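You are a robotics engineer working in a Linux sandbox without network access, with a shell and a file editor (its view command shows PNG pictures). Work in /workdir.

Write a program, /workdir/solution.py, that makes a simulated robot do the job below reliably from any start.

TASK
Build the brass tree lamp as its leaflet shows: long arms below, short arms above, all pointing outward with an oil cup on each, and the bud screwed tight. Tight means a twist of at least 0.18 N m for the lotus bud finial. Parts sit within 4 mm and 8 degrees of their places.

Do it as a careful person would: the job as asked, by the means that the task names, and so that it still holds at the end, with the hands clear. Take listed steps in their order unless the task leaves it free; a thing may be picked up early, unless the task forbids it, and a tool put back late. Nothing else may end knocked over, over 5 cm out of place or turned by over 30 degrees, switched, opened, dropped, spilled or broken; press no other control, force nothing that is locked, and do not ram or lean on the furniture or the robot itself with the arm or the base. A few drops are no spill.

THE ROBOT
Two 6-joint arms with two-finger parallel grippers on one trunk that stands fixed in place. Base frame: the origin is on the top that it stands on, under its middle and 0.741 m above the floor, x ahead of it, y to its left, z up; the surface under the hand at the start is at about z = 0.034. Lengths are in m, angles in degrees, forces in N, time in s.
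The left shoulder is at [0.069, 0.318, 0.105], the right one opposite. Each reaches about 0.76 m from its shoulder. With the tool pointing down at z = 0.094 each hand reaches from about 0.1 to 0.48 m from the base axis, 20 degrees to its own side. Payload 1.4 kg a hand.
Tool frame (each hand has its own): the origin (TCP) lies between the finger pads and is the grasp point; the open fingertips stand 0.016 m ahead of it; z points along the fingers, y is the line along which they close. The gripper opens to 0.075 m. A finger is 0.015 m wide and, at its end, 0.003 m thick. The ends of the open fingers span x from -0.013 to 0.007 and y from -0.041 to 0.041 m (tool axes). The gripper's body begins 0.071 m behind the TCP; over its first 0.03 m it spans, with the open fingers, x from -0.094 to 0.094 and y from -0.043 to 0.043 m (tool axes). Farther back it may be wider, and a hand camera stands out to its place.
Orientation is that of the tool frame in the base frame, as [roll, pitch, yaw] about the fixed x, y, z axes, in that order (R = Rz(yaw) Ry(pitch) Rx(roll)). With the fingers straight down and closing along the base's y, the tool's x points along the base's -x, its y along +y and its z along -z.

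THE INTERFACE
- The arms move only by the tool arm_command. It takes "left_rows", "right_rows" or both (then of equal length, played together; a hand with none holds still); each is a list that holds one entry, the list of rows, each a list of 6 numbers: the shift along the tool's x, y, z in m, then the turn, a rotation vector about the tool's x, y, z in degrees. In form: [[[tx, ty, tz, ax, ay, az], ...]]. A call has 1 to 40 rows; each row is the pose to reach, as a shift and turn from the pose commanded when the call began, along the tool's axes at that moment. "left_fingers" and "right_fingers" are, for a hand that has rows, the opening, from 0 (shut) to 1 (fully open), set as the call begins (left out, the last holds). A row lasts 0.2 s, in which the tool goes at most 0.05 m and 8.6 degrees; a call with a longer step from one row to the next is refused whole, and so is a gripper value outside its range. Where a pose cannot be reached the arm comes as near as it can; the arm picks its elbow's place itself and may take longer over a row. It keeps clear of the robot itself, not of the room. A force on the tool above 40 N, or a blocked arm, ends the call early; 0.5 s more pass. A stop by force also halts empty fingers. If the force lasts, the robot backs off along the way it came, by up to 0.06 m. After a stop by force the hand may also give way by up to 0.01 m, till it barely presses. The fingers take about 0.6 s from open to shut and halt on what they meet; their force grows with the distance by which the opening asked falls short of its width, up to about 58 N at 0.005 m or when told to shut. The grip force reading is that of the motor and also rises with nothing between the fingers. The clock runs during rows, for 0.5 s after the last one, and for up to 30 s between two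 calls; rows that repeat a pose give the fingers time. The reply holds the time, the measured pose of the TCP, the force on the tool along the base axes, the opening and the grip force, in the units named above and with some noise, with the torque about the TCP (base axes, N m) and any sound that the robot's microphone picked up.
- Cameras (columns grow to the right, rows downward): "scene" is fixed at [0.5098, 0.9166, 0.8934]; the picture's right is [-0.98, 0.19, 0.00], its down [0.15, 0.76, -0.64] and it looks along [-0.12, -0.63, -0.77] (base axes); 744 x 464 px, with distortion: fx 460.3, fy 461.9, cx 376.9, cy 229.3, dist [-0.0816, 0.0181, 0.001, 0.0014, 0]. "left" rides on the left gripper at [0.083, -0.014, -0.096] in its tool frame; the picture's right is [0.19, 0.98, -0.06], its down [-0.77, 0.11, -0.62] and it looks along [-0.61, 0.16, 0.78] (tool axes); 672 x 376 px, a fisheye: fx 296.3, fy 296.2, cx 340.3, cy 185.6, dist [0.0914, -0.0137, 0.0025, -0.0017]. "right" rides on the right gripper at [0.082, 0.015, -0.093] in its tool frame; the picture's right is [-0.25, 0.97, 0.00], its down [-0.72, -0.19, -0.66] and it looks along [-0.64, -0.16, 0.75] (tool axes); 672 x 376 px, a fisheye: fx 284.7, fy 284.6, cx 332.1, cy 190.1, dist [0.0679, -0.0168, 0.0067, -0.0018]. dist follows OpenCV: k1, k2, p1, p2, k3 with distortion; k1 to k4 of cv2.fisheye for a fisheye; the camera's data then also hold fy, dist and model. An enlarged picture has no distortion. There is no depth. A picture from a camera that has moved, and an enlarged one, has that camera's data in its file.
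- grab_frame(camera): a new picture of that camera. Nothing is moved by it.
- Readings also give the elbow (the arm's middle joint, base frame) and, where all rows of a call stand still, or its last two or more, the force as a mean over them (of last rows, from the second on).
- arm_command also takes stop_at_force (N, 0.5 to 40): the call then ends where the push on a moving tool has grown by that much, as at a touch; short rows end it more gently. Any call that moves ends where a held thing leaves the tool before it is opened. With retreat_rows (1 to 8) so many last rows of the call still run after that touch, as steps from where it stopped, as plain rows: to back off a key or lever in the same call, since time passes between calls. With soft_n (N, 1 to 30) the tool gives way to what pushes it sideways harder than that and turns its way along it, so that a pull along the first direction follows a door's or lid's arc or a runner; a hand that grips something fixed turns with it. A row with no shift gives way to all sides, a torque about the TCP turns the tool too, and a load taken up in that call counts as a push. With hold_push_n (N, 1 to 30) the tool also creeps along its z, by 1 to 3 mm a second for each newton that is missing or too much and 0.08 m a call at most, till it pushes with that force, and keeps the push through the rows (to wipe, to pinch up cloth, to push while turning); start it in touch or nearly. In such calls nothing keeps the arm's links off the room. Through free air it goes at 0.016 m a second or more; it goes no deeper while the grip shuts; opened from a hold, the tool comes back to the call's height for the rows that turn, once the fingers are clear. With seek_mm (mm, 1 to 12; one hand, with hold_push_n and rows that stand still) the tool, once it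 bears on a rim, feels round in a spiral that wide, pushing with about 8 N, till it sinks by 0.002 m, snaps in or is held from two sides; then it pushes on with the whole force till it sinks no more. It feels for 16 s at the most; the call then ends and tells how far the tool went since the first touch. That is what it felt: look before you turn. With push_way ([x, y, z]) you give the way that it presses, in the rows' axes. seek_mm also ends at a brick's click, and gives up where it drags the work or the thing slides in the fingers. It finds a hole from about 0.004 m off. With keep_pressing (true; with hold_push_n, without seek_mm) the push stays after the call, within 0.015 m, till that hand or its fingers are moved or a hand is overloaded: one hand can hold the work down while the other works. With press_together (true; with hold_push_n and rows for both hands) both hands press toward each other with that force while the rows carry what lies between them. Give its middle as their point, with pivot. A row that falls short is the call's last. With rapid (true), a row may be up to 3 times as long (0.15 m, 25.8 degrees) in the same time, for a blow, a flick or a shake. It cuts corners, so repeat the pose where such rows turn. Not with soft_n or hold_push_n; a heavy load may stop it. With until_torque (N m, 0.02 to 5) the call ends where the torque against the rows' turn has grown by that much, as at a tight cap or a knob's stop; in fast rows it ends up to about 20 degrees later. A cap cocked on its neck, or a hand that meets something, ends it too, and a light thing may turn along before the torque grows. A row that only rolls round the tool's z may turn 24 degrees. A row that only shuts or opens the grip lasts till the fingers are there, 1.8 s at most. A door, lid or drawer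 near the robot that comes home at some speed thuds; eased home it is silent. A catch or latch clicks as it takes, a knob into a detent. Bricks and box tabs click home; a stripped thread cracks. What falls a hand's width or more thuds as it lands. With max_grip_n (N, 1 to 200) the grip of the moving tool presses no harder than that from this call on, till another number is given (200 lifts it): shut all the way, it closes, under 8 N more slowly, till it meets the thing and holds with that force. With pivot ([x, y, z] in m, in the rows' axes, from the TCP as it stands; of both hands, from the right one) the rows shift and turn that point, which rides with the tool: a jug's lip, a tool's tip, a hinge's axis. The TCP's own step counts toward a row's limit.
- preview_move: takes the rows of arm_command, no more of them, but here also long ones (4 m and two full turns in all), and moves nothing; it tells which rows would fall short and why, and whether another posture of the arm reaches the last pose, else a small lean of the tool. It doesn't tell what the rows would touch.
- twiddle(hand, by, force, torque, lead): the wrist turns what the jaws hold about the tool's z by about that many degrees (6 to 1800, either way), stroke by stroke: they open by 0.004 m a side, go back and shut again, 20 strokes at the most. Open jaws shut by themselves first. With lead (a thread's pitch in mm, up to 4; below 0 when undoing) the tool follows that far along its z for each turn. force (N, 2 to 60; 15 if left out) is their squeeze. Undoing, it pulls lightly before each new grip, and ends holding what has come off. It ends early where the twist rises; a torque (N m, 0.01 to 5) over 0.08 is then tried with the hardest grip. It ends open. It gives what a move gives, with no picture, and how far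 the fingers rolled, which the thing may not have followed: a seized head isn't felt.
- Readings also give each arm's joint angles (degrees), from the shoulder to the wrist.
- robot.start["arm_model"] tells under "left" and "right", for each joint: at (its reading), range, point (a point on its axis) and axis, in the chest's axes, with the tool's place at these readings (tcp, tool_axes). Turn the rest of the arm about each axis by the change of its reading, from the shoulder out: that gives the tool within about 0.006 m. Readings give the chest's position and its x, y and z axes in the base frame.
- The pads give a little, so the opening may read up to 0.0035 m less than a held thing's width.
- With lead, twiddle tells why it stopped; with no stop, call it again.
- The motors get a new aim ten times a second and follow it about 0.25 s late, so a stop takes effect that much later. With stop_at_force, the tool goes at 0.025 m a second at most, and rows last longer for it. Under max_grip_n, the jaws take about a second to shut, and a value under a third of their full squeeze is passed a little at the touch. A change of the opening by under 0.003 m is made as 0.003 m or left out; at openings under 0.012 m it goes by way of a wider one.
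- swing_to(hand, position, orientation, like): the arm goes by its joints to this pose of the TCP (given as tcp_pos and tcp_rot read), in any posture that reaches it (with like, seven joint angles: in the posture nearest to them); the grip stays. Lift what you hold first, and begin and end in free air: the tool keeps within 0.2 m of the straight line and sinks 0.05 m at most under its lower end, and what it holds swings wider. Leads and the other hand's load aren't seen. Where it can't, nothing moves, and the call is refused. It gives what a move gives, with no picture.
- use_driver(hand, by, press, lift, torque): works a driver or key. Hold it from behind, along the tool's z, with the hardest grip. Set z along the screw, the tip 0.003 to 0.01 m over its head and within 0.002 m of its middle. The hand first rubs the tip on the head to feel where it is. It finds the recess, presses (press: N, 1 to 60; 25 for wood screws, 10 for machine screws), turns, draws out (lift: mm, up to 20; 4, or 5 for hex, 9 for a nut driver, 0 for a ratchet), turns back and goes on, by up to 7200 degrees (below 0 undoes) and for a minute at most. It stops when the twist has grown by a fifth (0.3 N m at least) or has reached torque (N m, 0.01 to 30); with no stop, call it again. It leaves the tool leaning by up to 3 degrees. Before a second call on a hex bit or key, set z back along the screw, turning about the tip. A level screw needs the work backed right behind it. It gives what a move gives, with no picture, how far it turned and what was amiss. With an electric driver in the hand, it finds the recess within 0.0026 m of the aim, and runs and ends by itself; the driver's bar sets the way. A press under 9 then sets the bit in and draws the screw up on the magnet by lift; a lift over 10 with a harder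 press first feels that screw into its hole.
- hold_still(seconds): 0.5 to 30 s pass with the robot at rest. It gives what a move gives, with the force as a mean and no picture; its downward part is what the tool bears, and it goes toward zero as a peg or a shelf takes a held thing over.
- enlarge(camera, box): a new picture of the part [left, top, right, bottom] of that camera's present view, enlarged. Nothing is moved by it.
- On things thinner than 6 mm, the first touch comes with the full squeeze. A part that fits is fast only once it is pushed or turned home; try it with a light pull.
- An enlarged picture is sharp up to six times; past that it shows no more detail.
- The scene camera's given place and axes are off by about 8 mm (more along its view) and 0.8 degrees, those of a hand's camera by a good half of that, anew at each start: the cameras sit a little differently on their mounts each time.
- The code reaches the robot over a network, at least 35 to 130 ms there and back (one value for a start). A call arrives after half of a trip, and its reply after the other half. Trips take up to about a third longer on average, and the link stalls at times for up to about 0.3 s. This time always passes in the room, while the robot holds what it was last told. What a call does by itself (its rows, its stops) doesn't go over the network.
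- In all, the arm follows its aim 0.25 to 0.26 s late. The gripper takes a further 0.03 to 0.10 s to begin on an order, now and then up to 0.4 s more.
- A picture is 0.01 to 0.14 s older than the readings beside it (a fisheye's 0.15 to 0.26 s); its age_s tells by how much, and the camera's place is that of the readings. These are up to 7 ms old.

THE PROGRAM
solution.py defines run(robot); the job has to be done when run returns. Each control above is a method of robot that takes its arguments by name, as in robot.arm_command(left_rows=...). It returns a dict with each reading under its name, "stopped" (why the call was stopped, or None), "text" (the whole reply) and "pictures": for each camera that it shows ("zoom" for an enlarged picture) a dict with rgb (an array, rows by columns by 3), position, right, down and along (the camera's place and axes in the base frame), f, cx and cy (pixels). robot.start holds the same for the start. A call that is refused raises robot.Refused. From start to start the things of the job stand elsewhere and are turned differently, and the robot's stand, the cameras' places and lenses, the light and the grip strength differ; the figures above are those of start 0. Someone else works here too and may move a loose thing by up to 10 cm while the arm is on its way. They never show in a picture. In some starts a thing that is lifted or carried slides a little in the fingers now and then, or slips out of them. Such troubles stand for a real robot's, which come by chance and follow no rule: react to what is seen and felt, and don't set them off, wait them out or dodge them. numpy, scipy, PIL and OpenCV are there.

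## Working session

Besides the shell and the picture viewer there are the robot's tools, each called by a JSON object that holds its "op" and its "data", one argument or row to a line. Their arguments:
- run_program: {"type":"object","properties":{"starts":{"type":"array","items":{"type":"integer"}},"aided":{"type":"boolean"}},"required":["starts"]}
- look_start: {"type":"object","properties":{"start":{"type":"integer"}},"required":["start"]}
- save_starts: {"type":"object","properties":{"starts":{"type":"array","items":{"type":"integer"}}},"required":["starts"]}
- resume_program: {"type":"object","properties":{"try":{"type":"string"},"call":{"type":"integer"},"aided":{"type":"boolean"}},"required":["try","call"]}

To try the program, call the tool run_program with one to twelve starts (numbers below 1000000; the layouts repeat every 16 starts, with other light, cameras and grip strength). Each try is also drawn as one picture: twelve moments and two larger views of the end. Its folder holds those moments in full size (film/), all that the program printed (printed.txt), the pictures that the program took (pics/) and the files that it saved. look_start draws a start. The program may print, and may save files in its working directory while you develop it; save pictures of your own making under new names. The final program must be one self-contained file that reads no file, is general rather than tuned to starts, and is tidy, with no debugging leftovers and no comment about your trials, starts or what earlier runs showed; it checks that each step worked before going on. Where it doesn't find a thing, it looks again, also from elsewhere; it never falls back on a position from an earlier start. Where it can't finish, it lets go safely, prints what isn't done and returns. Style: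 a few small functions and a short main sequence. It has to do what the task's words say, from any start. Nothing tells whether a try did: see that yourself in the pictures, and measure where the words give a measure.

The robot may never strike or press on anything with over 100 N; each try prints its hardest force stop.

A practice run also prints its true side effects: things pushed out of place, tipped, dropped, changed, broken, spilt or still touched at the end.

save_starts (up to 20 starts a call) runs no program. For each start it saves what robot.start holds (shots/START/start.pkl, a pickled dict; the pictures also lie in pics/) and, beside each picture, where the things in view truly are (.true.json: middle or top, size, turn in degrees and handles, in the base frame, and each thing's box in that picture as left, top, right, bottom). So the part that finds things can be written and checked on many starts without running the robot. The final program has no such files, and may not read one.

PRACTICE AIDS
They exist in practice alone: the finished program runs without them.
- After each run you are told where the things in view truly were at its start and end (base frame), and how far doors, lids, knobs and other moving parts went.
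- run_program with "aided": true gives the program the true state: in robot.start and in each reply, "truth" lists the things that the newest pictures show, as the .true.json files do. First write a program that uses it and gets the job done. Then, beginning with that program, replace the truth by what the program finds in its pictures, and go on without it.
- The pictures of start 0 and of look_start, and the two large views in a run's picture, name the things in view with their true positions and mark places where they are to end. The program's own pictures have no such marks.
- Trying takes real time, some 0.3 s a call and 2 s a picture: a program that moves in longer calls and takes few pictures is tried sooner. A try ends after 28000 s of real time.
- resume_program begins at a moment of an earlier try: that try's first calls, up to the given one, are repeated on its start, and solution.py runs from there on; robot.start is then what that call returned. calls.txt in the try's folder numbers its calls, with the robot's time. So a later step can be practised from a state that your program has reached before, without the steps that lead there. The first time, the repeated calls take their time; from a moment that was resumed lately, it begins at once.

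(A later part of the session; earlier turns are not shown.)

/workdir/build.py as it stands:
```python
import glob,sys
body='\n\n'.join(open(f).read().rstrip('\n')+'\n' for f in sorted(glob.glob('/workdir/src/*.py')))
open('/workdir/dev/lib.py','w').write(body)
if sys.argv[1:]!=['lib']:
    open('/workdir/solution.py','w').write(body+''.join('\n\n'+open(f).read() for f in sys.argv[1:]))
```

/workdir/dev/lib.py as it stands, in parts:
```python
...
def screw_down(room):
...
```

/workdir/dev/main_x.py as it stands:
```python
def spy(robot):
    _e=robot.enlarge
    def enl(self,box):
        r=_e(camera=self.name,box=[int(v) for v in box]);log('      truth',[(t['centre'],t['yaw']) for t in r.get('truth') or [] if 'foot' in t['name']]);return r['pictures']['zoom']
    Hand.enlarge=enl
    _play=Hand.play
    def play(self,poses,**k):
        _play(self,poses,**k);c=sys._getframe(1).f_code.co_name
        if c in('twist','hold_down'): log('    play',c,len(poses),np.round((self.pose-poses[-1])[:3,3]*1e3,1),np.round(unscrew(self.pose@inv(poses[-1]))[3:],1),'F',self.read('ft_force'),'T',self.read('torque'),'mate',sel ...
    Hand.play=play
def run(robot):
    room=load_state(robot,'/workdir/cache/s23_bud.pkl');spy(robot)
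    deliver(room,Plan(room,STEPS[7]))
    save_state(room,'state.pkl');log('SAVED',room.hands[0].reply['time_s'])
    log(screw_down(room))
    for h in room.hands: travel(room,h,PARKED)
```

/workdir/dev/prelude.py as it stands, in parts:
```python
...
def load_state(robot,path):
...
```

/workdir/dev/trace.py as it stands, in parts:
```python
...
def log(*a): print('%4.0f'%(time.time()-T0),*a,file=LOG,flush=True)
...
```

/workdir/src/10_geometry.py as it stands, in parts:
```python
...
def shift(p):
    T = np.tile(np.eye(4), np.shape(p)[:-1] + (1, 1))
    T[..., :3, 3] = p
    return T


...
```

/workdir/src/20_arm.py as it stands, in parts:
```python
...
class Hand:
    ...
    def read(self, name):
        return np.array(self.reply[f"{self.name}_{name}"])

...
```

{"op": "resume_program", "data": {
  "try": "023_start23",
  "call": 108,
  "aided": true
}}

```text
start 23: the program ran to its end; ended at 522 s after 153 calls; force stops 0; side effects: none; picture: runs/027_start23/film.png
truly, at the start (base frame, m): lamp foot middle [0.4, 0.206, 0.079], turned -50.0 degrees; large cross middle [0.455, 0.542, 0.002], turned 82.0 degrees; long lamp arm middle [0.742, 0.258, -0.001], turned 120.0 degrees; oil cup middle [0.375, 0.391, 0.006], turned -96.0 degrees; long lamp arm middle [0.678, 0.515, -0.001], turned -136.0 degrees; oil cup middle [0.064, -0.091, 0.006], turned -119.0 degrees; long lamp arm middle [0.346, 0.574, -0.001], turned 143.0 degrees; oil cup middle [0.605, 0.147, 0.006], turned -61.0 degrees; long lamp arm middle [0.558, 0.255, -0.001], turned 163.0 degrees; oil cup middle [0.325, 0.352, 0.006], turned 19.0 degrees; small cross middle [0.488, 0.385, 0.002], turned 104.0 degrees; short lamp arm middle [0.462, -0.035, -0.001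], turned 56.0 degrees; oil cup middle [0.222, 0.354, 0.006], turned 118.0 degrees; short lamp arm middle [0.195, -0.123, -0.001], turned -43.0 degrees; oil cup middle [0.222, 0.092, 0.006], turned 108.0 degrees; short lamp arm middle [0.353, -0.203, -0.001], turned 131.0 degrees
truly, at the end (base frame, m): lamp foot middle [0.4, 0.209, 0.079], turned -49.0 degrees; large cross middle [0.401, 0.209, 0.065], turned 42.0 degrees; long lamp arm middle [0.742, 0.258, -0.001], turned 120.0 degrees; oil cup middle [0.375, 0.391, 0.006], turned -96.0 degrees; long lamp arm middle [0.678, 0.515, -0.001], turned -136.0 degrees; oil cup middle [0.064, -0.091, 0.006], turned -119.0 degrees; long lamp arm middle [0.346, 0.574, -0.001], turned 143.0 degrees; oil cup middle [0.605, 0.147, 0.006], turned -61.0 degrees; long lamp arm middle [0.558, 0.255, -0.001], turned 163.0 degrees; oil cup middle [0.325, 0.352, 0.006], turned 19.0 degrees; small cross middle [0.4, 0.209, 0.144], turned 86.0 degrees; short lamp arm middle [0.462, -0.035, -0.001], turned 56.0 degrees; oil cup middle [0.222, 0.354, 0.006], turned 118.0 degrees; short lamp arm middle [0.195, -0.123, -0.001], turned -43.0 degrees; oil cup middle [0.222, 0.092, 0.006], turned 108.0 degrees; short lamp arm middle [0.353, -0.203, -0.001], turned 131.0 degrees
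```

```bash
cd /workdir && grep -v "fingers right\|glide twist" runs/027_start23/log.txt | cut -c1-150 | tr -s ' '
```

```text
 4 insert right bud
 16 truth [([0.4, 0.206, 0.079], -50.0)]
 17 truth [([0.4, 0.206, 0.079], -50.0)]
 17 fit1 bud q0.70 [0.2 1. 0.7] [ 0.3 -0.1 -0.5] foot q0.69 [-0.5 -0.6 0.4] [-0.1 -0.1 -0. ]
 21 glide settle [-0.3 -0.2 -2.5] [-0.4 0.3 0.1] z209.8 F [ 0.8 -0.1 -1.5] T [-0.04 -0.01 0.03]
 23 glide settle [-0.6 0.2 -2.4] [-0.5 0.5 -0.1] z209.9 F [0.7 0.3 0.1] T [ 0.01 0. -0.01]
 25 glide settle [ 0.1 -0.2 -1.3] [-0.3 0.3 -0. ] z211.0 F [-0.1 -0.2 -2. ] T [-0.02 0.01 -0.04]
 27 glide settle [ 0.3 -0.3 -2.8] [-0.2 0.2 -0. ] z209.5 F [ 0.9 0.2 -1.2] T [ 0.04 0.04 -0.03]
 30 glide slide_on [-0.7 0. 0.5] [ 0.1 -0. 0.1] z206.8 F [ 1. 0.5 -1.1] T [ 0. -0.02 0.04]
 31 glide slide_on [-0.2 0.2 1.9] [ 0. -0.1 -0.2] z201.4 F [ 1.7 2. -0.1] T [-0.15 0.11 -0.01]
 35 glide let_go [-0.5 0.4 0.8] [ 0.2 -0.2 -0. ] z251.3 F [ 0.3 0.2 -0.4] T [ 0. -0.01 0.01]
 36 truth [([0.4, 0.206, 0.079], -50.0)]
 36 truth [([0.4, 0.206, 0.079], -50.0)]
 36 fit2 bud q0.62 [-0.2 0.2 -0.8] [-0.4 0.1 1.5]
 36 SAVED 229.9
 44 glide reach [-0.2 -0.3 -0.4] [-0. -0.1 -0.1] z26.3 F [0.9 0.4 1.1] T [ 0. -0.01 0. ]
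 48 play hold_down 12 [-0.7 -0.2 -6.3] [0.9 0.4 0.3] F [ 0.6 -5.3 10.6] T [-0.04 0.09 0.03] mate [0.4 1.4 0.3]
 49 fingers left 75.0 -> 74.9 0.1 F [-0.8 0.4 0.7]
 56 truth [([0.4, 0.206, 0.079], -50.0)]
 56 fit3 bud q0.64 [ 0.1 -0.9 -1.4] [ 0.2 -0. 0. ]
 61 fingers left 0.0 -> 29.0 58.0 F [ 1.1 -0.4 -1.1]
 70 play twist 17 [0.5 0.9 0.9] [ 0.1 -0.1 0.8] F [0. 0.5 2.3] T [-0.03 0.22 0.05] mate [-2.6 -6.8 10.4]
 72 fingers left 41.0 -> 40.9 0.0 F [0.3 0.6 0.4]
 77 play twist 17 [ 0.2 -0.5 0.4] [-0. -0.3 -0.6] F [-1.1 1.5 -0.8] T [ 0. -0.01 -0.03] mate [-2.3 -7. 9.8]
 82 fingers left 0.0 -> 29.0 57.7 F [ 1.5 -1.1 2.2]
 94 play twist 17 [-0.1 1.6 0.2] [0.4 0.1 0.8] F [-0.1 1.4 2.7] T [-0.12 0.1 0.02] mate [-2. -6.9 9. ]
 95 fingers left 41.0 -> 40.9 0.0 F [0.3 0.9 1. ]
 101 play twist 17 [0.1 0.2 1. ] [-0.3 -0.3 -0.6] F [-1. 0.8 -1.4] T [ 0. -0.01 -0.03] mate [-1. -5.8 10.5]
 106 fingers left 0.0 -> 29.0 58.4 F [-2.2 1.1 0. ]
 114 play twist 17 [0.3 1. 0.9] [0.3 0. 0.8] F [0.6 0.7 2.4] T [-0.12 0.23 0.03] mate [-0.8 -6.3 10.3]
 115 fingers left 41.0 -> 40.9 0.1 F [-0.3 0.1 -0.3]
 121 play twist 17 [ 0.9 -0.1 0.4] [-0.2 -0.2 -0.3] F [-1.2 1.1 -0.8] T [ 0.01 -0.04 -0.02] mate [-0.6 -6.3 10.7]
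 126 fingers left 0.0 -> 29.0 58.5 F [ 0.3 -0.7 2. ]
 137 play twist 17 [0.4 1.3 1.1] [0.3 0. 0.6] F [-3.1 1.5 1. ] T [-0.1 -0.09 0.04] mate [-1.4 -6.8 10.5]
 139 fingers left 41.0 -> 41.3 0.0 F [-0.4 -0.4 0.1]
 144 play twist 17 [ 1.1 0.3 -0.1] [-0.2 0.1 -0.6] F [-1.8 0.9 -1.1] T [-0.02 -0.02 -0.04] mate [-2.6 -6.6 10.5]
 150 fingers left 0.0 -> 29.0 58.4 F [-0.4 0.4 1.4]
 157 play twist 17 [0.7 1.4 1.1] [ 0.3 -0.2 0.6] F [-1. 0.6 2.7] T [0.06 0.14 0.08] mate [-2.3 -6.2 9.7]
 158 fingers left 41.0 -> 41.3 0.0 F [ 0.3 -0.4 0.2]
 164 play twist 17 [ 1.5 -0.3 1. ] [-0.2 -0.3 -0.2] F [-1.6 1.1 -2.8] T [-0.01 -0.01 0.01] mate [-1.7 -5.2 10.4]
 169 fingers left 0.0 -> 29.0 58.4 F [ 0.3 -0.1 2.5]
 177 play twist 17 [0.3 1.8 1.3] [ 0.2 -0.1 0.9] F [-1.1 1.2 2.9] T [0.01 0.2 0.04] mate [-2.3 -7.2 10.9]
 179 fingers left 41.0 -> 41.3 0.0 F [-1.1 0.3 -1.4]
 184 play twist 17 [ 1. 0.1 -0.1] [-0.1 -0.3 -0.4] F [-2.1 0.4 -0.5] T [-0.04 0.01 -0.01] mate [-0.7 -5.4 10.5]
 185 truth [([0.4, 0.207, 0.079], -50.0)]
 185 fit4 bud q0.57 [ 0.4 1.8 -0.1] [0.3 0.1 0. ]
 191 fingers left 0.0 -> 29.0 57.9 F [ 0.9 -0.6 2. ]
 198 play twist 17 [1.1 0.2 1. ] [-0.1 -0.2 0.5] F [-1.7 -0.9 2.2] T [0.05 0.02 0.05] mate [-1. -6.2 11.1]
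 199 fingers left 41.0 -> 41.3 0.1 F [ 0.2 -0.4 0.2]
 205 play twist 17 [1.5 0. 0.1] [-0.4 -0.2 -0.6] F [-1.7 -0.2 -0.9] T [-0.01 0. -0.02] mate [ 0.1 -5.2 10.5]
 210 fingers left 0.0 -> 29.0 58.2 F [ 0.1 0. -0.3]
 218 play twist 17 [1. 0. 1.] [-0.2 -0. 0.9] F [-0.3 0.7 0.5] T [-0.06 0.26 0.02] mate [-1.6 -5.9 10.6]
 219 fingers left 41.0 -> 41.3 0.2 F [-1.6 1.6 -0.5]
 225 play twist 17 [1.5 0.1 0.6] [-0.2 0.1 -0.5] F [-1.7 -0.1 -1.2] T [ 0.03 -0.01 -0.03] mate [-1.2 -4.2 10.1]
 230 fingers left 0.0 -> 29.0 58.3 F [0.9 0. 1.7]
 238 play twist 17 [0.8 0.2 0.3] [ 0.1 -0. 0.7] F [-1.6 1.3 1. ] T [-0.14 -0.06 0.01] mate [-2.4 -7.6 11. ]
 240 fingers left 41.0 -> 41.3 0.1 F [-1.1 -0.1 -0.1]
 245 play twist 17 [0.8 0.4 0.3] [-0. -0.3 -0.5] F [-1.4 0.7 -0.8] T [-0.01 -0.02 -0.01] mate [-2.4 -8.1 9.4]
 251 fingers left 0.0 -> 29.0 58.3 F [0.2 0.2 1.6]
 260 play twist 17 [ 0.9 -0.3 1.6] [-0.5 -0.3 0.8] F [-1.1 1.2 0.2] T [-0.25 0.22 0.04] mate [-2.1 -6.8 10.8]
 262 fingers left 41.0 -> 41.3 0.1 F [-2. -0.8 -0.4]
 269 play twist 17 [1.3 0.1 0.1] [-0.3 -0.1 -0.7] F [ 0.5 0.2 -1.4] T [ 0.02 -0.01 -0.01] mate [-2.4 -5.4 9.9]
 275 fingers left 0.0 -> 29.0 57.4 F [ 1. -0.4 -0.5]
 282 play twist 17 [1.1 1.5 0.5] [ 0.3 -0. 0.3] F [-3.4 -0.3 -0.8] T [-0.11 -0.15 0.06] mate [-2.8 -7. 9.6]
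 284 fingers left 41.0 -> 41.3 0.1 F [-1. 0.2 -1.3]
 290 play twist 17 [1.3 0.5 0.1] [-0.3 -0.1 -0.7] F [-1.2 0.9 -1. ] T [-0.02 -0.03 0.01] mate [-3. -6.5 10.1]
 296 fingers left 0.0 -> 29.0 57.7 F [ 0.6 -0.8 0.2]
 304 play twist 17 [1.1 0.2 1. ] [0.2 0. 0.2] F [-0.5 0.6 3.2] T [-0.07 -0.13 0.04] mate [-2.8 -6.6 9.9]
 306 fingers left 41.0 -> 41.3 0.0 F [0.4 0.2 0.9]
 312 play twist 17 [1.6 0.2 0.2] [-0.1 -0.3 -0.3] F [-1.7 1.1 -0.7] T [-0.03 -0.01 -0.03] mate [-1.9 -6.7 10. ]
 313 truth [([0.4, 0.208, 0.079], -49.0)]
 313 fit5 bud q0.57 [-0.8 -0.1 0.7] [-0.1 -0. 0. ]
 319 fingers left 0.0 -> 29.0 57.9 F [-1.4 0.4 -0.6]
 327 play twist 17 [1.7 1.2 1.1] [-0.1 -0.1 0.6] F [-0.5 1. -0.1] T [-0.03 0.32 0.03] mate [-2.1 -6.8 10.5]
 329 fingers left 41.0 -> 41.3 0.1 F [1.2 0.1 1.3]
 335 play twist 17 [1.6 0.4 0.5] [-0.3 -0.2 -0.6] F [-1.7 0.5 -1. ] T [-0.01 -0.02 -0.01] mate [-0.9 -6.9 9.9]
 341 fingers left 0.0 -> 29.4 57.4 F [-0.5 0.7 1.9]
 348 play twist 17 [1.4 0.8 1.3] [-0.5 -0.3 0.9] F [-0.4 0.5 0.7] T [-0.12 0.28 0.01] mate [-3.1 -6.7 9.6]
 350 fingers left 41.4 -> 41.3 0.0 F [-1. 0.1 -1.1]
 356 play twist 17 [1. 0.7 0.5] [-0.2 -0.2 -0.4] F [-0.3 0.4 -0.8] T [-0.01 -0.01 -0.06] mate [-1.7 -6.9 9.8]
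 362 fingers left 0.0 -> 29.4 58.1 F [ 2.6 -1.4 0.9]
 371 play twist 17 [1.5 1.4 1. ] [0.1 0. 0.8] F [0.5 0.8 1.8] T [-0.05 0.27 0.04] mate [-1. -6.4 10.8]
 372 fingers left 41.4 -> 41.3 0.0 F [-0.3 -0.2 0.2]
 379 play twist 17 [ 1.3 0.7 -0.4] [-0.2 0.1 -0.5] F [-0.9 1. -0.6] T [ 0.02 0.01 -0.04] mate [-2.5 -6.4 9.8]
 385 fingers left 0.0 -> 29.4 58.3 F [-0.2 -0.2 2.5]
 394 play twist 17 [1. 0.8 1.1] [-0.2 -0.2 1. ] F [0.5 0.3 1.6] T [-0.07 0.48 0.08] mate [-1.1 -7.1 10.6]
 396 fingers left 41.4 -> 41.3 0.1 F [ 0.4 -0.2 -1.2]
 403 play twist 17 [1.7 1.1 0.4] [-0.1 -0.1 -0.5] F [-1.7 0.7 -1.4] T [ 0. 0.01 -0.02] mate [-1.3 -6. 10. ]
 409 fingers left 0.0 -> 29.4 58.7 F [1.5 0.2 0.6]
 417 play twist 17 [1.5 1. 0.8] [-0.1 0. 0.8] F [-2.9 -0.2 0. ] T [-0.05 -0.28 0.06] mate [-1.3 -6.4 10.1]
 419 fingers left 41.4 -> 41.3 0.0 F [-1.1 0.1 -0.2]
 426 play twist 17 [1.4 0.9 0.6] [-0.2 -0.1 -0.9] F [-1.6 1.3 -1. ] T [-0.03 0. -0.06] mate [-1.5 -5.6 10.4]
 432 fingers left 0.0 -> 29.4 57.5 F [-1.3 1.5 0.2]
 442 play twist 17 [1.6 0.9 1.1] [-0.1 -0.2 1. ] F [-0.4 1. 0.5] T [-0.21 0.27 0.04] mate [-1.4 -6.8 10.2]
 444 fingers left 41.4 -> 41.3 0.1 F [ 1.1 -0.4 -0.1]
 450 play twist 17 [1.9 1.1 0.1] [-0.1 -0.1 -0.6] F [ 0.3 -0.6 0.4] T [-0.02 0.02 -0.04] mate [-0.6 -4.9 11.3]
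 451 truth [([0.4, 0.209, 0.079], -49.0)]
 452 fit6 bud q0.50 [0.4 1.3 0.4] [0.1 0.1 0. ]
 458 fingers left 0.0 -> 29.4 58.2 F [-0.5 -0.3 2.4]
 465 TEXT ['stopped in row 9 (left hand): the torque grew by the amount asked; the commanded pose is now the measured one'] [-14.8, 6.3, -7.7, 66.
 465 play twist 17 [-0. -0.7 1.6] [-0.3 -0.1 52.1] F [ 0.6 -0.1 1.2] T [ 0.16 -0.03 0.02] mate [-0.4 -5.6 10.7]
 466 fingers left 41.4 -> 41.3 0.1 F [-1. 0.1 -0.3]
 471 play twist 9 [-0.2 -0.6 0.2] [-0.3 -0.4 -0.4] F [-1.5 1.2 -0.5] T [ 0. 0.05 -0.03] mate [-0.8 -6.7 10.3]
 476 fingers left 0.0 -> 29.4 58.1 F [-0.5 1.1 0. ]
 477 play twist 1 [ 0.1 -0.4 -0. ] [ 0. -0.1 -0. ] F [-1.2 0.1 0.3] T [0.04 0. 0.04] mate [-1.2 -7.5 9.8]
 478 play twist 1 [ 0.3 -0.1 0.1] [ 0.2 -0.2 0.9] F [ 1.8 -0.5 1.8] T [-0.04 -0.02 0.12] mate [-1.1 -6.5 10.2]
 480 play twist 1 [0.3 1. 0.3] [ 0.1 -0.2 0.9] F [ 1.4 -2. 2.7] T [0.2 0.15 0.08] mate [-0.2 -7.1 9.9]
 481 play twist 1 [0.3 1.1 0.4] [ 0.1 -0.2 1.1] F [ 2.7 -1.5 2.8] T [0.18 0.14 0.11] mate [ 0.3 -5.3 10.5]
 483 play twist 1 [0.3 0.5 0.3] [ 0.1 -0.3 1. ] F [ 1.2 -1.3 3.3] T [0.31 0.34 0.18] mate [-1.3 -6.5 10.1]
 484 play twist 1 [0.4 0.3 0.1] [ 0.2 -0.2 1.4] F [-2.3 1.3 -0.2] T [-0.19 -0.25 0.13] mate [-0.4 -8.1 10.4]
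 486 play twist 1 [0.3 0.6 0.2] [ 0.1 -0.3 1.7] F [ 1.9 -2. 1.2] T [0.06 0.02 0.18] mate [-0.3 -5.8 10.1]
 487 play twist 1 [0.2 0.5 0.3] [-0. -0.2 1.5] F [ 2. -2.2 3.1] T [0.24 0.31 0.27] mate [-1.8 -5.2 11.3]
 489 play twist 1 [0.3 0.9 0.2] [-0.1 0.1 1.7] F [-2.7 1. -0.6] T [-0.02 -0.11 0.22] mate [-1.4 -5.9 9.7]
 490 play twist 1 [-0. 0. 0.5] [-0. -0.1 1.9] F [ 1.1 -0.3 2. ] T [-0.12 0.01 0.24] mate [-0.9 -4.9 10.7]
 492 play twist 1 [0.2 0.9 0.4] [-0.1 -0.3 1.6] F [ 2.4 -1.4 1.4] T [0.14 0.07 0.22] mate [-0.9 -6. 10.4]
 493 play twist 1 [0.2 0.7 0.4] [-0.1 -0.1 2. ] F [ 1.8 -2.8 3.4] T [0.38 0.24 0.32] mate [-1.7 -5.5 9.4]
 495 play twist 1 [-0.2 0.2 0.6] [-0.1 -0.3 2. ] F [ 1.9 -0.3 1.8] T [0.01 0.1 0.3 ] mate [ 0.1 -6.2 10. ]
 496 play twist 1 [0.4 1. 0.3] [-0.2 -0.2 2.3] F [ 2.6 -2.4 1.8] T [0.18 0.18 0.36] mate [-1.7 -5.8 9.8]
 497 play twist 1 [0.5 1.2 0.2] [-0.2 -0.1 2.4] F [-0.3 -1.4 2.7] T [0.12 0. 0.41] mate [-1.3 -5.7 9.5]
 499 fingers left 41.4 -> 41.6 0.0 F [0.7 0. 1. ]
 502 play twist 5 [ 0.5 -0.4 0.7] [-0. 0.1 -0.4] F [ 1.8 -0.9 0.7] T [-0.02 0.01 -0.01] mate [-0.8 -5. 9.9]
 503 fingers left 75.0 -> 74.9 0.1 F [-1.1 0.3 -1.3]
 507 glide let_go [ -0.8 0.5 -16.8] [-1. -0.4 -0.3] z72.9 F [0.6 1.1 0.5] T [0.05 0.03 0.01]
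 507 0.36
```

```bash
cd /workdir && cp runs/027_start23/state.pkl cache/s23_on.pkl && tail -1 runs/027_start23/calls.txt && python3 - <<'EOF'
s=open('dev/main_x.py').read()
s=s[:s.index('def run')]+'''def run(robot):
    global TIGHT,twist
    room=load_state(robot,'/workdir/cache/s23_on.pkl');spy(robot)
    for t in room.lamp: t.pose=shift([0,.003,-.006*(t.kind=='bud')])@t.pose
    TIGHT=1.0;_t=twist
    def tw(h,a,g): _t(h,a[:36],True);return 2
    twist=tw
    log(screw_down(room))
'''
open('dev/main_x.py','w').write(s)
EOF
python3 build.py dev/prelude.py dev/trace.py dev/main_x.py
```

```text
261 522.0 s arm_command
```

{"op": "resume_program", "data": {
  "try": "027_start23",
  "call": 261,
  "aided": true
}}

```text
start 23: the program ran to its end; ended at 581 s after 53 calls; force stops 0; side effects: none; picture: runs/028_start23/film.png
truly, at the start (base frame, m): lamp foot middle [0.4, 0.206, 0.079], turned -50.0 degrees; large cross middle [0.455, 0.542, 0.002], turned 82.0 degrees; long lamp arm middle [0.742, 0.258, -0.001], turned 120.0 degrees; oil cup middle [0.375, 0.391, 0.006], turned -96.0 degrees; long lamp arm middle [0.678, 0.515, -0.001], turned -136.0 degrees; oil cup middle [0.064, -0.091, 0.006], turned -119.0 degrees; long lamp arm middle [0.346, 0.574, -0.001], turned 143.0 degrees; oil cup middle [0.605, 0.147, 0.006], turned -61.0 degrees; long lamp arm middle [0.558, 0.255, -0.001], turned 163.0 degrees; oil cup middle [0.325, 0.352, 0.006], turned 19.0 degrees; small cross middle [0.488, 0.385, 0.002], turned 104.0 degrees; short lamp arm middle [0.462, -0.035, -0.001], turned 56.0 degrees; oil cup middle [0.222, 0.354, 0.006], turned 118.0 degrees; short lamp arm middle [0.195, -0.123, -0.001], turned -43.0 degrees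; oil cup middle [0.222, 0.092, 0.006], turned 108.0 degrees; short lamp arm middle [0.353, -0.203, -0.001], turned 131.0 degrees
truly, at the end (base frame, m): lamp foot middle [0.412, 0.216, 0.079], turned -66.0 degrees; large cross middle [0.412, 0.216, 0.065], turned 25.0 degrees; long lamp arm middle [0.742, 0.258, -0.001], turned 120.0 degrees; oil cup middle [0.375, 0.391, 0.006], turned -96.0 degrees; long lamp arm middle [0.678, 0.515, -0.001], turned -136.0 degrees; oil cup middle [0.064, -0.091, 0.006], turned -119.0 degrees; long lamp arm middle [0.346, 0.574, -0.001], turned 143.0 degrees; oil cup middle [0.605, 0.147, 0.006], turned -61.0 degrees; long lamp arm middle [0.558, 0.255, -0.001], turned 163.0 degrees; oil cup middle [0.325, 0.352, 0.006], turned 19.0 degrees; small cross middle [0.412, 0.215, 0.144], turned 69.0 degrees; short lamp arm middle [0.462, -0.035, -0.001], turned 56.0 degrees; oil cup middle [0.222, 0.354, 0.006], turned 118.0 degrees; short lamp arm middle [0.195, -0.123, -0.001], turned -43.0 degrees; oil cup middle [0.222, 0.092, 0.006], turned 108.0 degrees; oil cup middle [0.268, 0.226, 0.006], turned -21.0 degrees
```

```bash
cd /workdir && grep -v "fingers right\|glide twist" runs/028_start23/log.txt | sed 's/mate.*//' | cut -c1-150 | tr -s ' '
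```

```text
 500 glide reach [ 0.3 -0. -0.2] [-0.1 -0.1 -0. ] z24.7 F [ 0.3 0.2 -0.2] T [ 0.02 0.02 -0.01]
 503 play hold_down 12 [-0.9 0.8 -9.2] [1.8 0.8 0.9] F [ 0.2 -8.2 11.5] T [-0.04 0.08 0.03] 
 504 fingers left 75.0 -> 74.9 0.1 F [ 0. -0.3 1.2]
 512 truth [([0.4, 0.21, 0.079], -49.0)]
 512 fit1 bud q0.61 [ 0.5 -0.8 0.7] [ 0.2 0.3 -0. ]
 517 fingers left 0.0 -> 29.4 58.0 F [ 1. -0.4 0.1]
 519 play twist 1 [ 0.1 0.7 -0.1] [ 0.1 0.1 -0.1] F [ 0.3 -0.7 -0.4] T [0.23 0.2 0.03] 
 520 play twist 1 [-0. 0.3 0. ] [0.1 0.1 1.7] F [ 1.6 -2. 3.8] T [0.2 0.23 0.28] 
 522 play twist 1 [ 0.2 0.9 -0.2] [-0. -0.2 1.9] F [ 1.2 -2. 4.1] T [0.26 0.18 0.35] 
 523 play twist 1 [0.1 0.7 0.1] [-0.1 -0.2 2.3] F [ 1.3 -2.4 2.8] T [0.23 0.15 0.36] 
 525 play twist 1 [0. 0.6 0.2] [-0.2 -0.1 2.7] F [ 1. -1. 1.8] T [ 0. -0.08 0.39] 
 526 play twist 1 [0.1 0.8 0.3] [-0.3 -0.1 2.8] F [ 2. -2. -0.9] T [0.16 0.01 0.39] 
 528 play twist 1 [0.3 0.3 0.1] [-0.2 -0.1 3.1] F [-0.1 0.3 3.5] T [-0.16 -0.09 0.41] 
 529 play twist 1 [0.8 0.5 0.4] [-0.1 -0.4 3.1] F [ 1.1 -1.5 3.4] T [0.16 0.19 0.54] 
 531 play twist 1 [1. 1.5 0.3] [-0.3 -0.3 3.2] F [ 0.7 -0.9 2.3] T [ 0.06 -0.05 0.42] 
 532 play twist 1 [1. 1. 0.3] [-0.2 -0.3 3.8] F [-0.2 1. 0.8] T [-0.31 -0.15 0.49] 
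 534 play twist 1 [1.5 1.9 0.4] [-0.2 -0.2 3.7] F [1.4 0.8 1.5] T [-0.22 -0.07 0.54] 
 535 play twist 1 [2.1 2.9 0.3] [-0.2 -0.2 3.8] F [1. 0.7 0.5] T [-0.23 -0.13 0.48] 
 537 play twist 1 [3.2 3.2 0.4] [ 0.1 -0.6 3.9] F [ 2.7 -0.9 1.6] T [0.06 0.13 0.66] 
 539 play twist 1 [3.7 3.4 0.2] [ 0.2 -0.8 4. ] F [0.3 2. 0.6] T [ 0.03 -0.11 0.54] 
 540 play twist 1 [3.8 3.5 0.2] [ 0.2 -0.9 4.2] F [-0.2 1. 0.5] T [ 0.04 -0.11 0.56] 
 542 play twist 1 [4.7 4. 0.6] [ 0.1 -0.8 4.6] F [1.5 2.4 0.6] T [-0.22 -0.01 0.52] 
 543 play twist 1 [6.5 4.1 0.9] [ 0.3 -1.2 4.2] F [4. 0.9 0.3] T [0.14 0.11 0.61] 
 545 play twist 1 [7.5 3.7 0.8] [ 0.5 -1.5 4.4] F [ 2.8 2.8 -0.4] T [-0.46 0. 0.55] 
 546 play twist 1 [7.6 4. 0.8] [ 0.4 -1.5 5. ] F [ 3.3 1.8 -0.1] T [-0.13 -0.01 0.68] 
 548 play twist 1 [8. 4.7 0.7] [ 0.3 -1.8 4.8] F [4.3 0.7 1.4] T [0.19 0.13 0.66] 
 549 play twist 1 [9.1 4.5 0.7] [ 0.2 -1.8 4.6] F [4.6 2.4 0. ] T [-0.16 0.08 0.55] 
 551 play twist 1 [9.4 4.5 0.6] [ 0.2 -2. 4.9] F [3.6 1.7 1.2] T [-0.18 0. 0.63] 
 553 play twist 1 [10.2 4.7 0.8] [ 0.2 -1.8 5.3] F [ 3.8 3.1 -0.4] T [-0.26 0.03 0.64] 
 554 play twist 1 [10.8 4.8 0.7] [ 0.5 -2.1 5. ] F [3.8 1.4 0.2] T [-0.1 0.03 0.66] 
 556 play twist 1 [11.5 4.7 0.8] [ 0.5 -2.1 4.6] F [2.1 3.6 0.2] T [-0.28 -0.07 0.49] 
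 557 play twist 1 [11.8 4.8 1. ] [ 0.8 -2.3 4.4] F [4.6 1.2 0.1] T [-0.17 0.03 0.51] 
 559 play twist 1 [12.3 4.5 1.2] [ 0.8 -2.5 4.4] F [6. 0.6 0.7] T [-0.03 0.04 0.6 ] 
 560 play twist 1 [11.9 4.5 1.2] [ 0.8 -2.6 4.2] F [ 4.4 2.6 -1.1] T [-0.26 -0.04 0.47] 
 562 play twist 1 [11.5 4.9 1. ] [ 1. -2.5 3.9] F [2.7 2.9 0.6] T [-0.29 0.02 0.46] 
 563 play twist 1 [11. 5.1 1. ] [ 1.1 -2.5 4.4] F [2.7 2.9 0.3] T [-0.22 -0.03 0.53] 
 565 play twist 1 [10.8 5.2 1.1] [ 0.7 -2.2 4.7] F [ 1.4 2.3 -0.3] T [-0.11 -0.04 0.6 ] 
 566 play twist 1 [10.5 5.2 1.1] [ 0.8 -1.9 5.4] F [1.9 2.9 0.2] T [-0.22 0.03 0.66] 
 568 play twist 1 [10.6 5.2 1.2] [ 0.7 -2.1 5.2] F [ 4.6 0.4 -0.6] T [-0.13 0.08 0.73] 
 569 play twist 1 [11.3 5. 1.3] [ 0.8 -2.1 4.8] F [1.3 1.4 0.4] T [-0.12 0.09 0.65] 
 571 play twist 1 [12. 4.7 1.5] [ 0.8 -2.3 4. ] F [3.5 0.9 1. ] T [-0.17 0.11 0.51] 
 572 play twist 1 [12.5 4.6 1.7] [ 0.8 -2.5 3.7] F [ 5.3 1.1 -0.2] T [0.05 0.04 0.61] 
 574 fingers left 41.4 -> 41.6 0.4 F [2. 0.4 0.2]
 578 play twist 12 [ 0.1 -1. -0.1] [-0.2 -0.3 -0.3] F [-0.8 0.7 -0.7] T [-0.04 -0.04 0. ] 
 580 fingers left 75.0 -> 74.9 0.1 F [-1. -0.1 -1. ]
 584 glide let_go [ -0.4 2. -18.4] [-1.8 -0.9 -0.9] z64.0 F [-1.4 -1.4 0.4] T [0.01 0.03 0. ]
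 584 2
```

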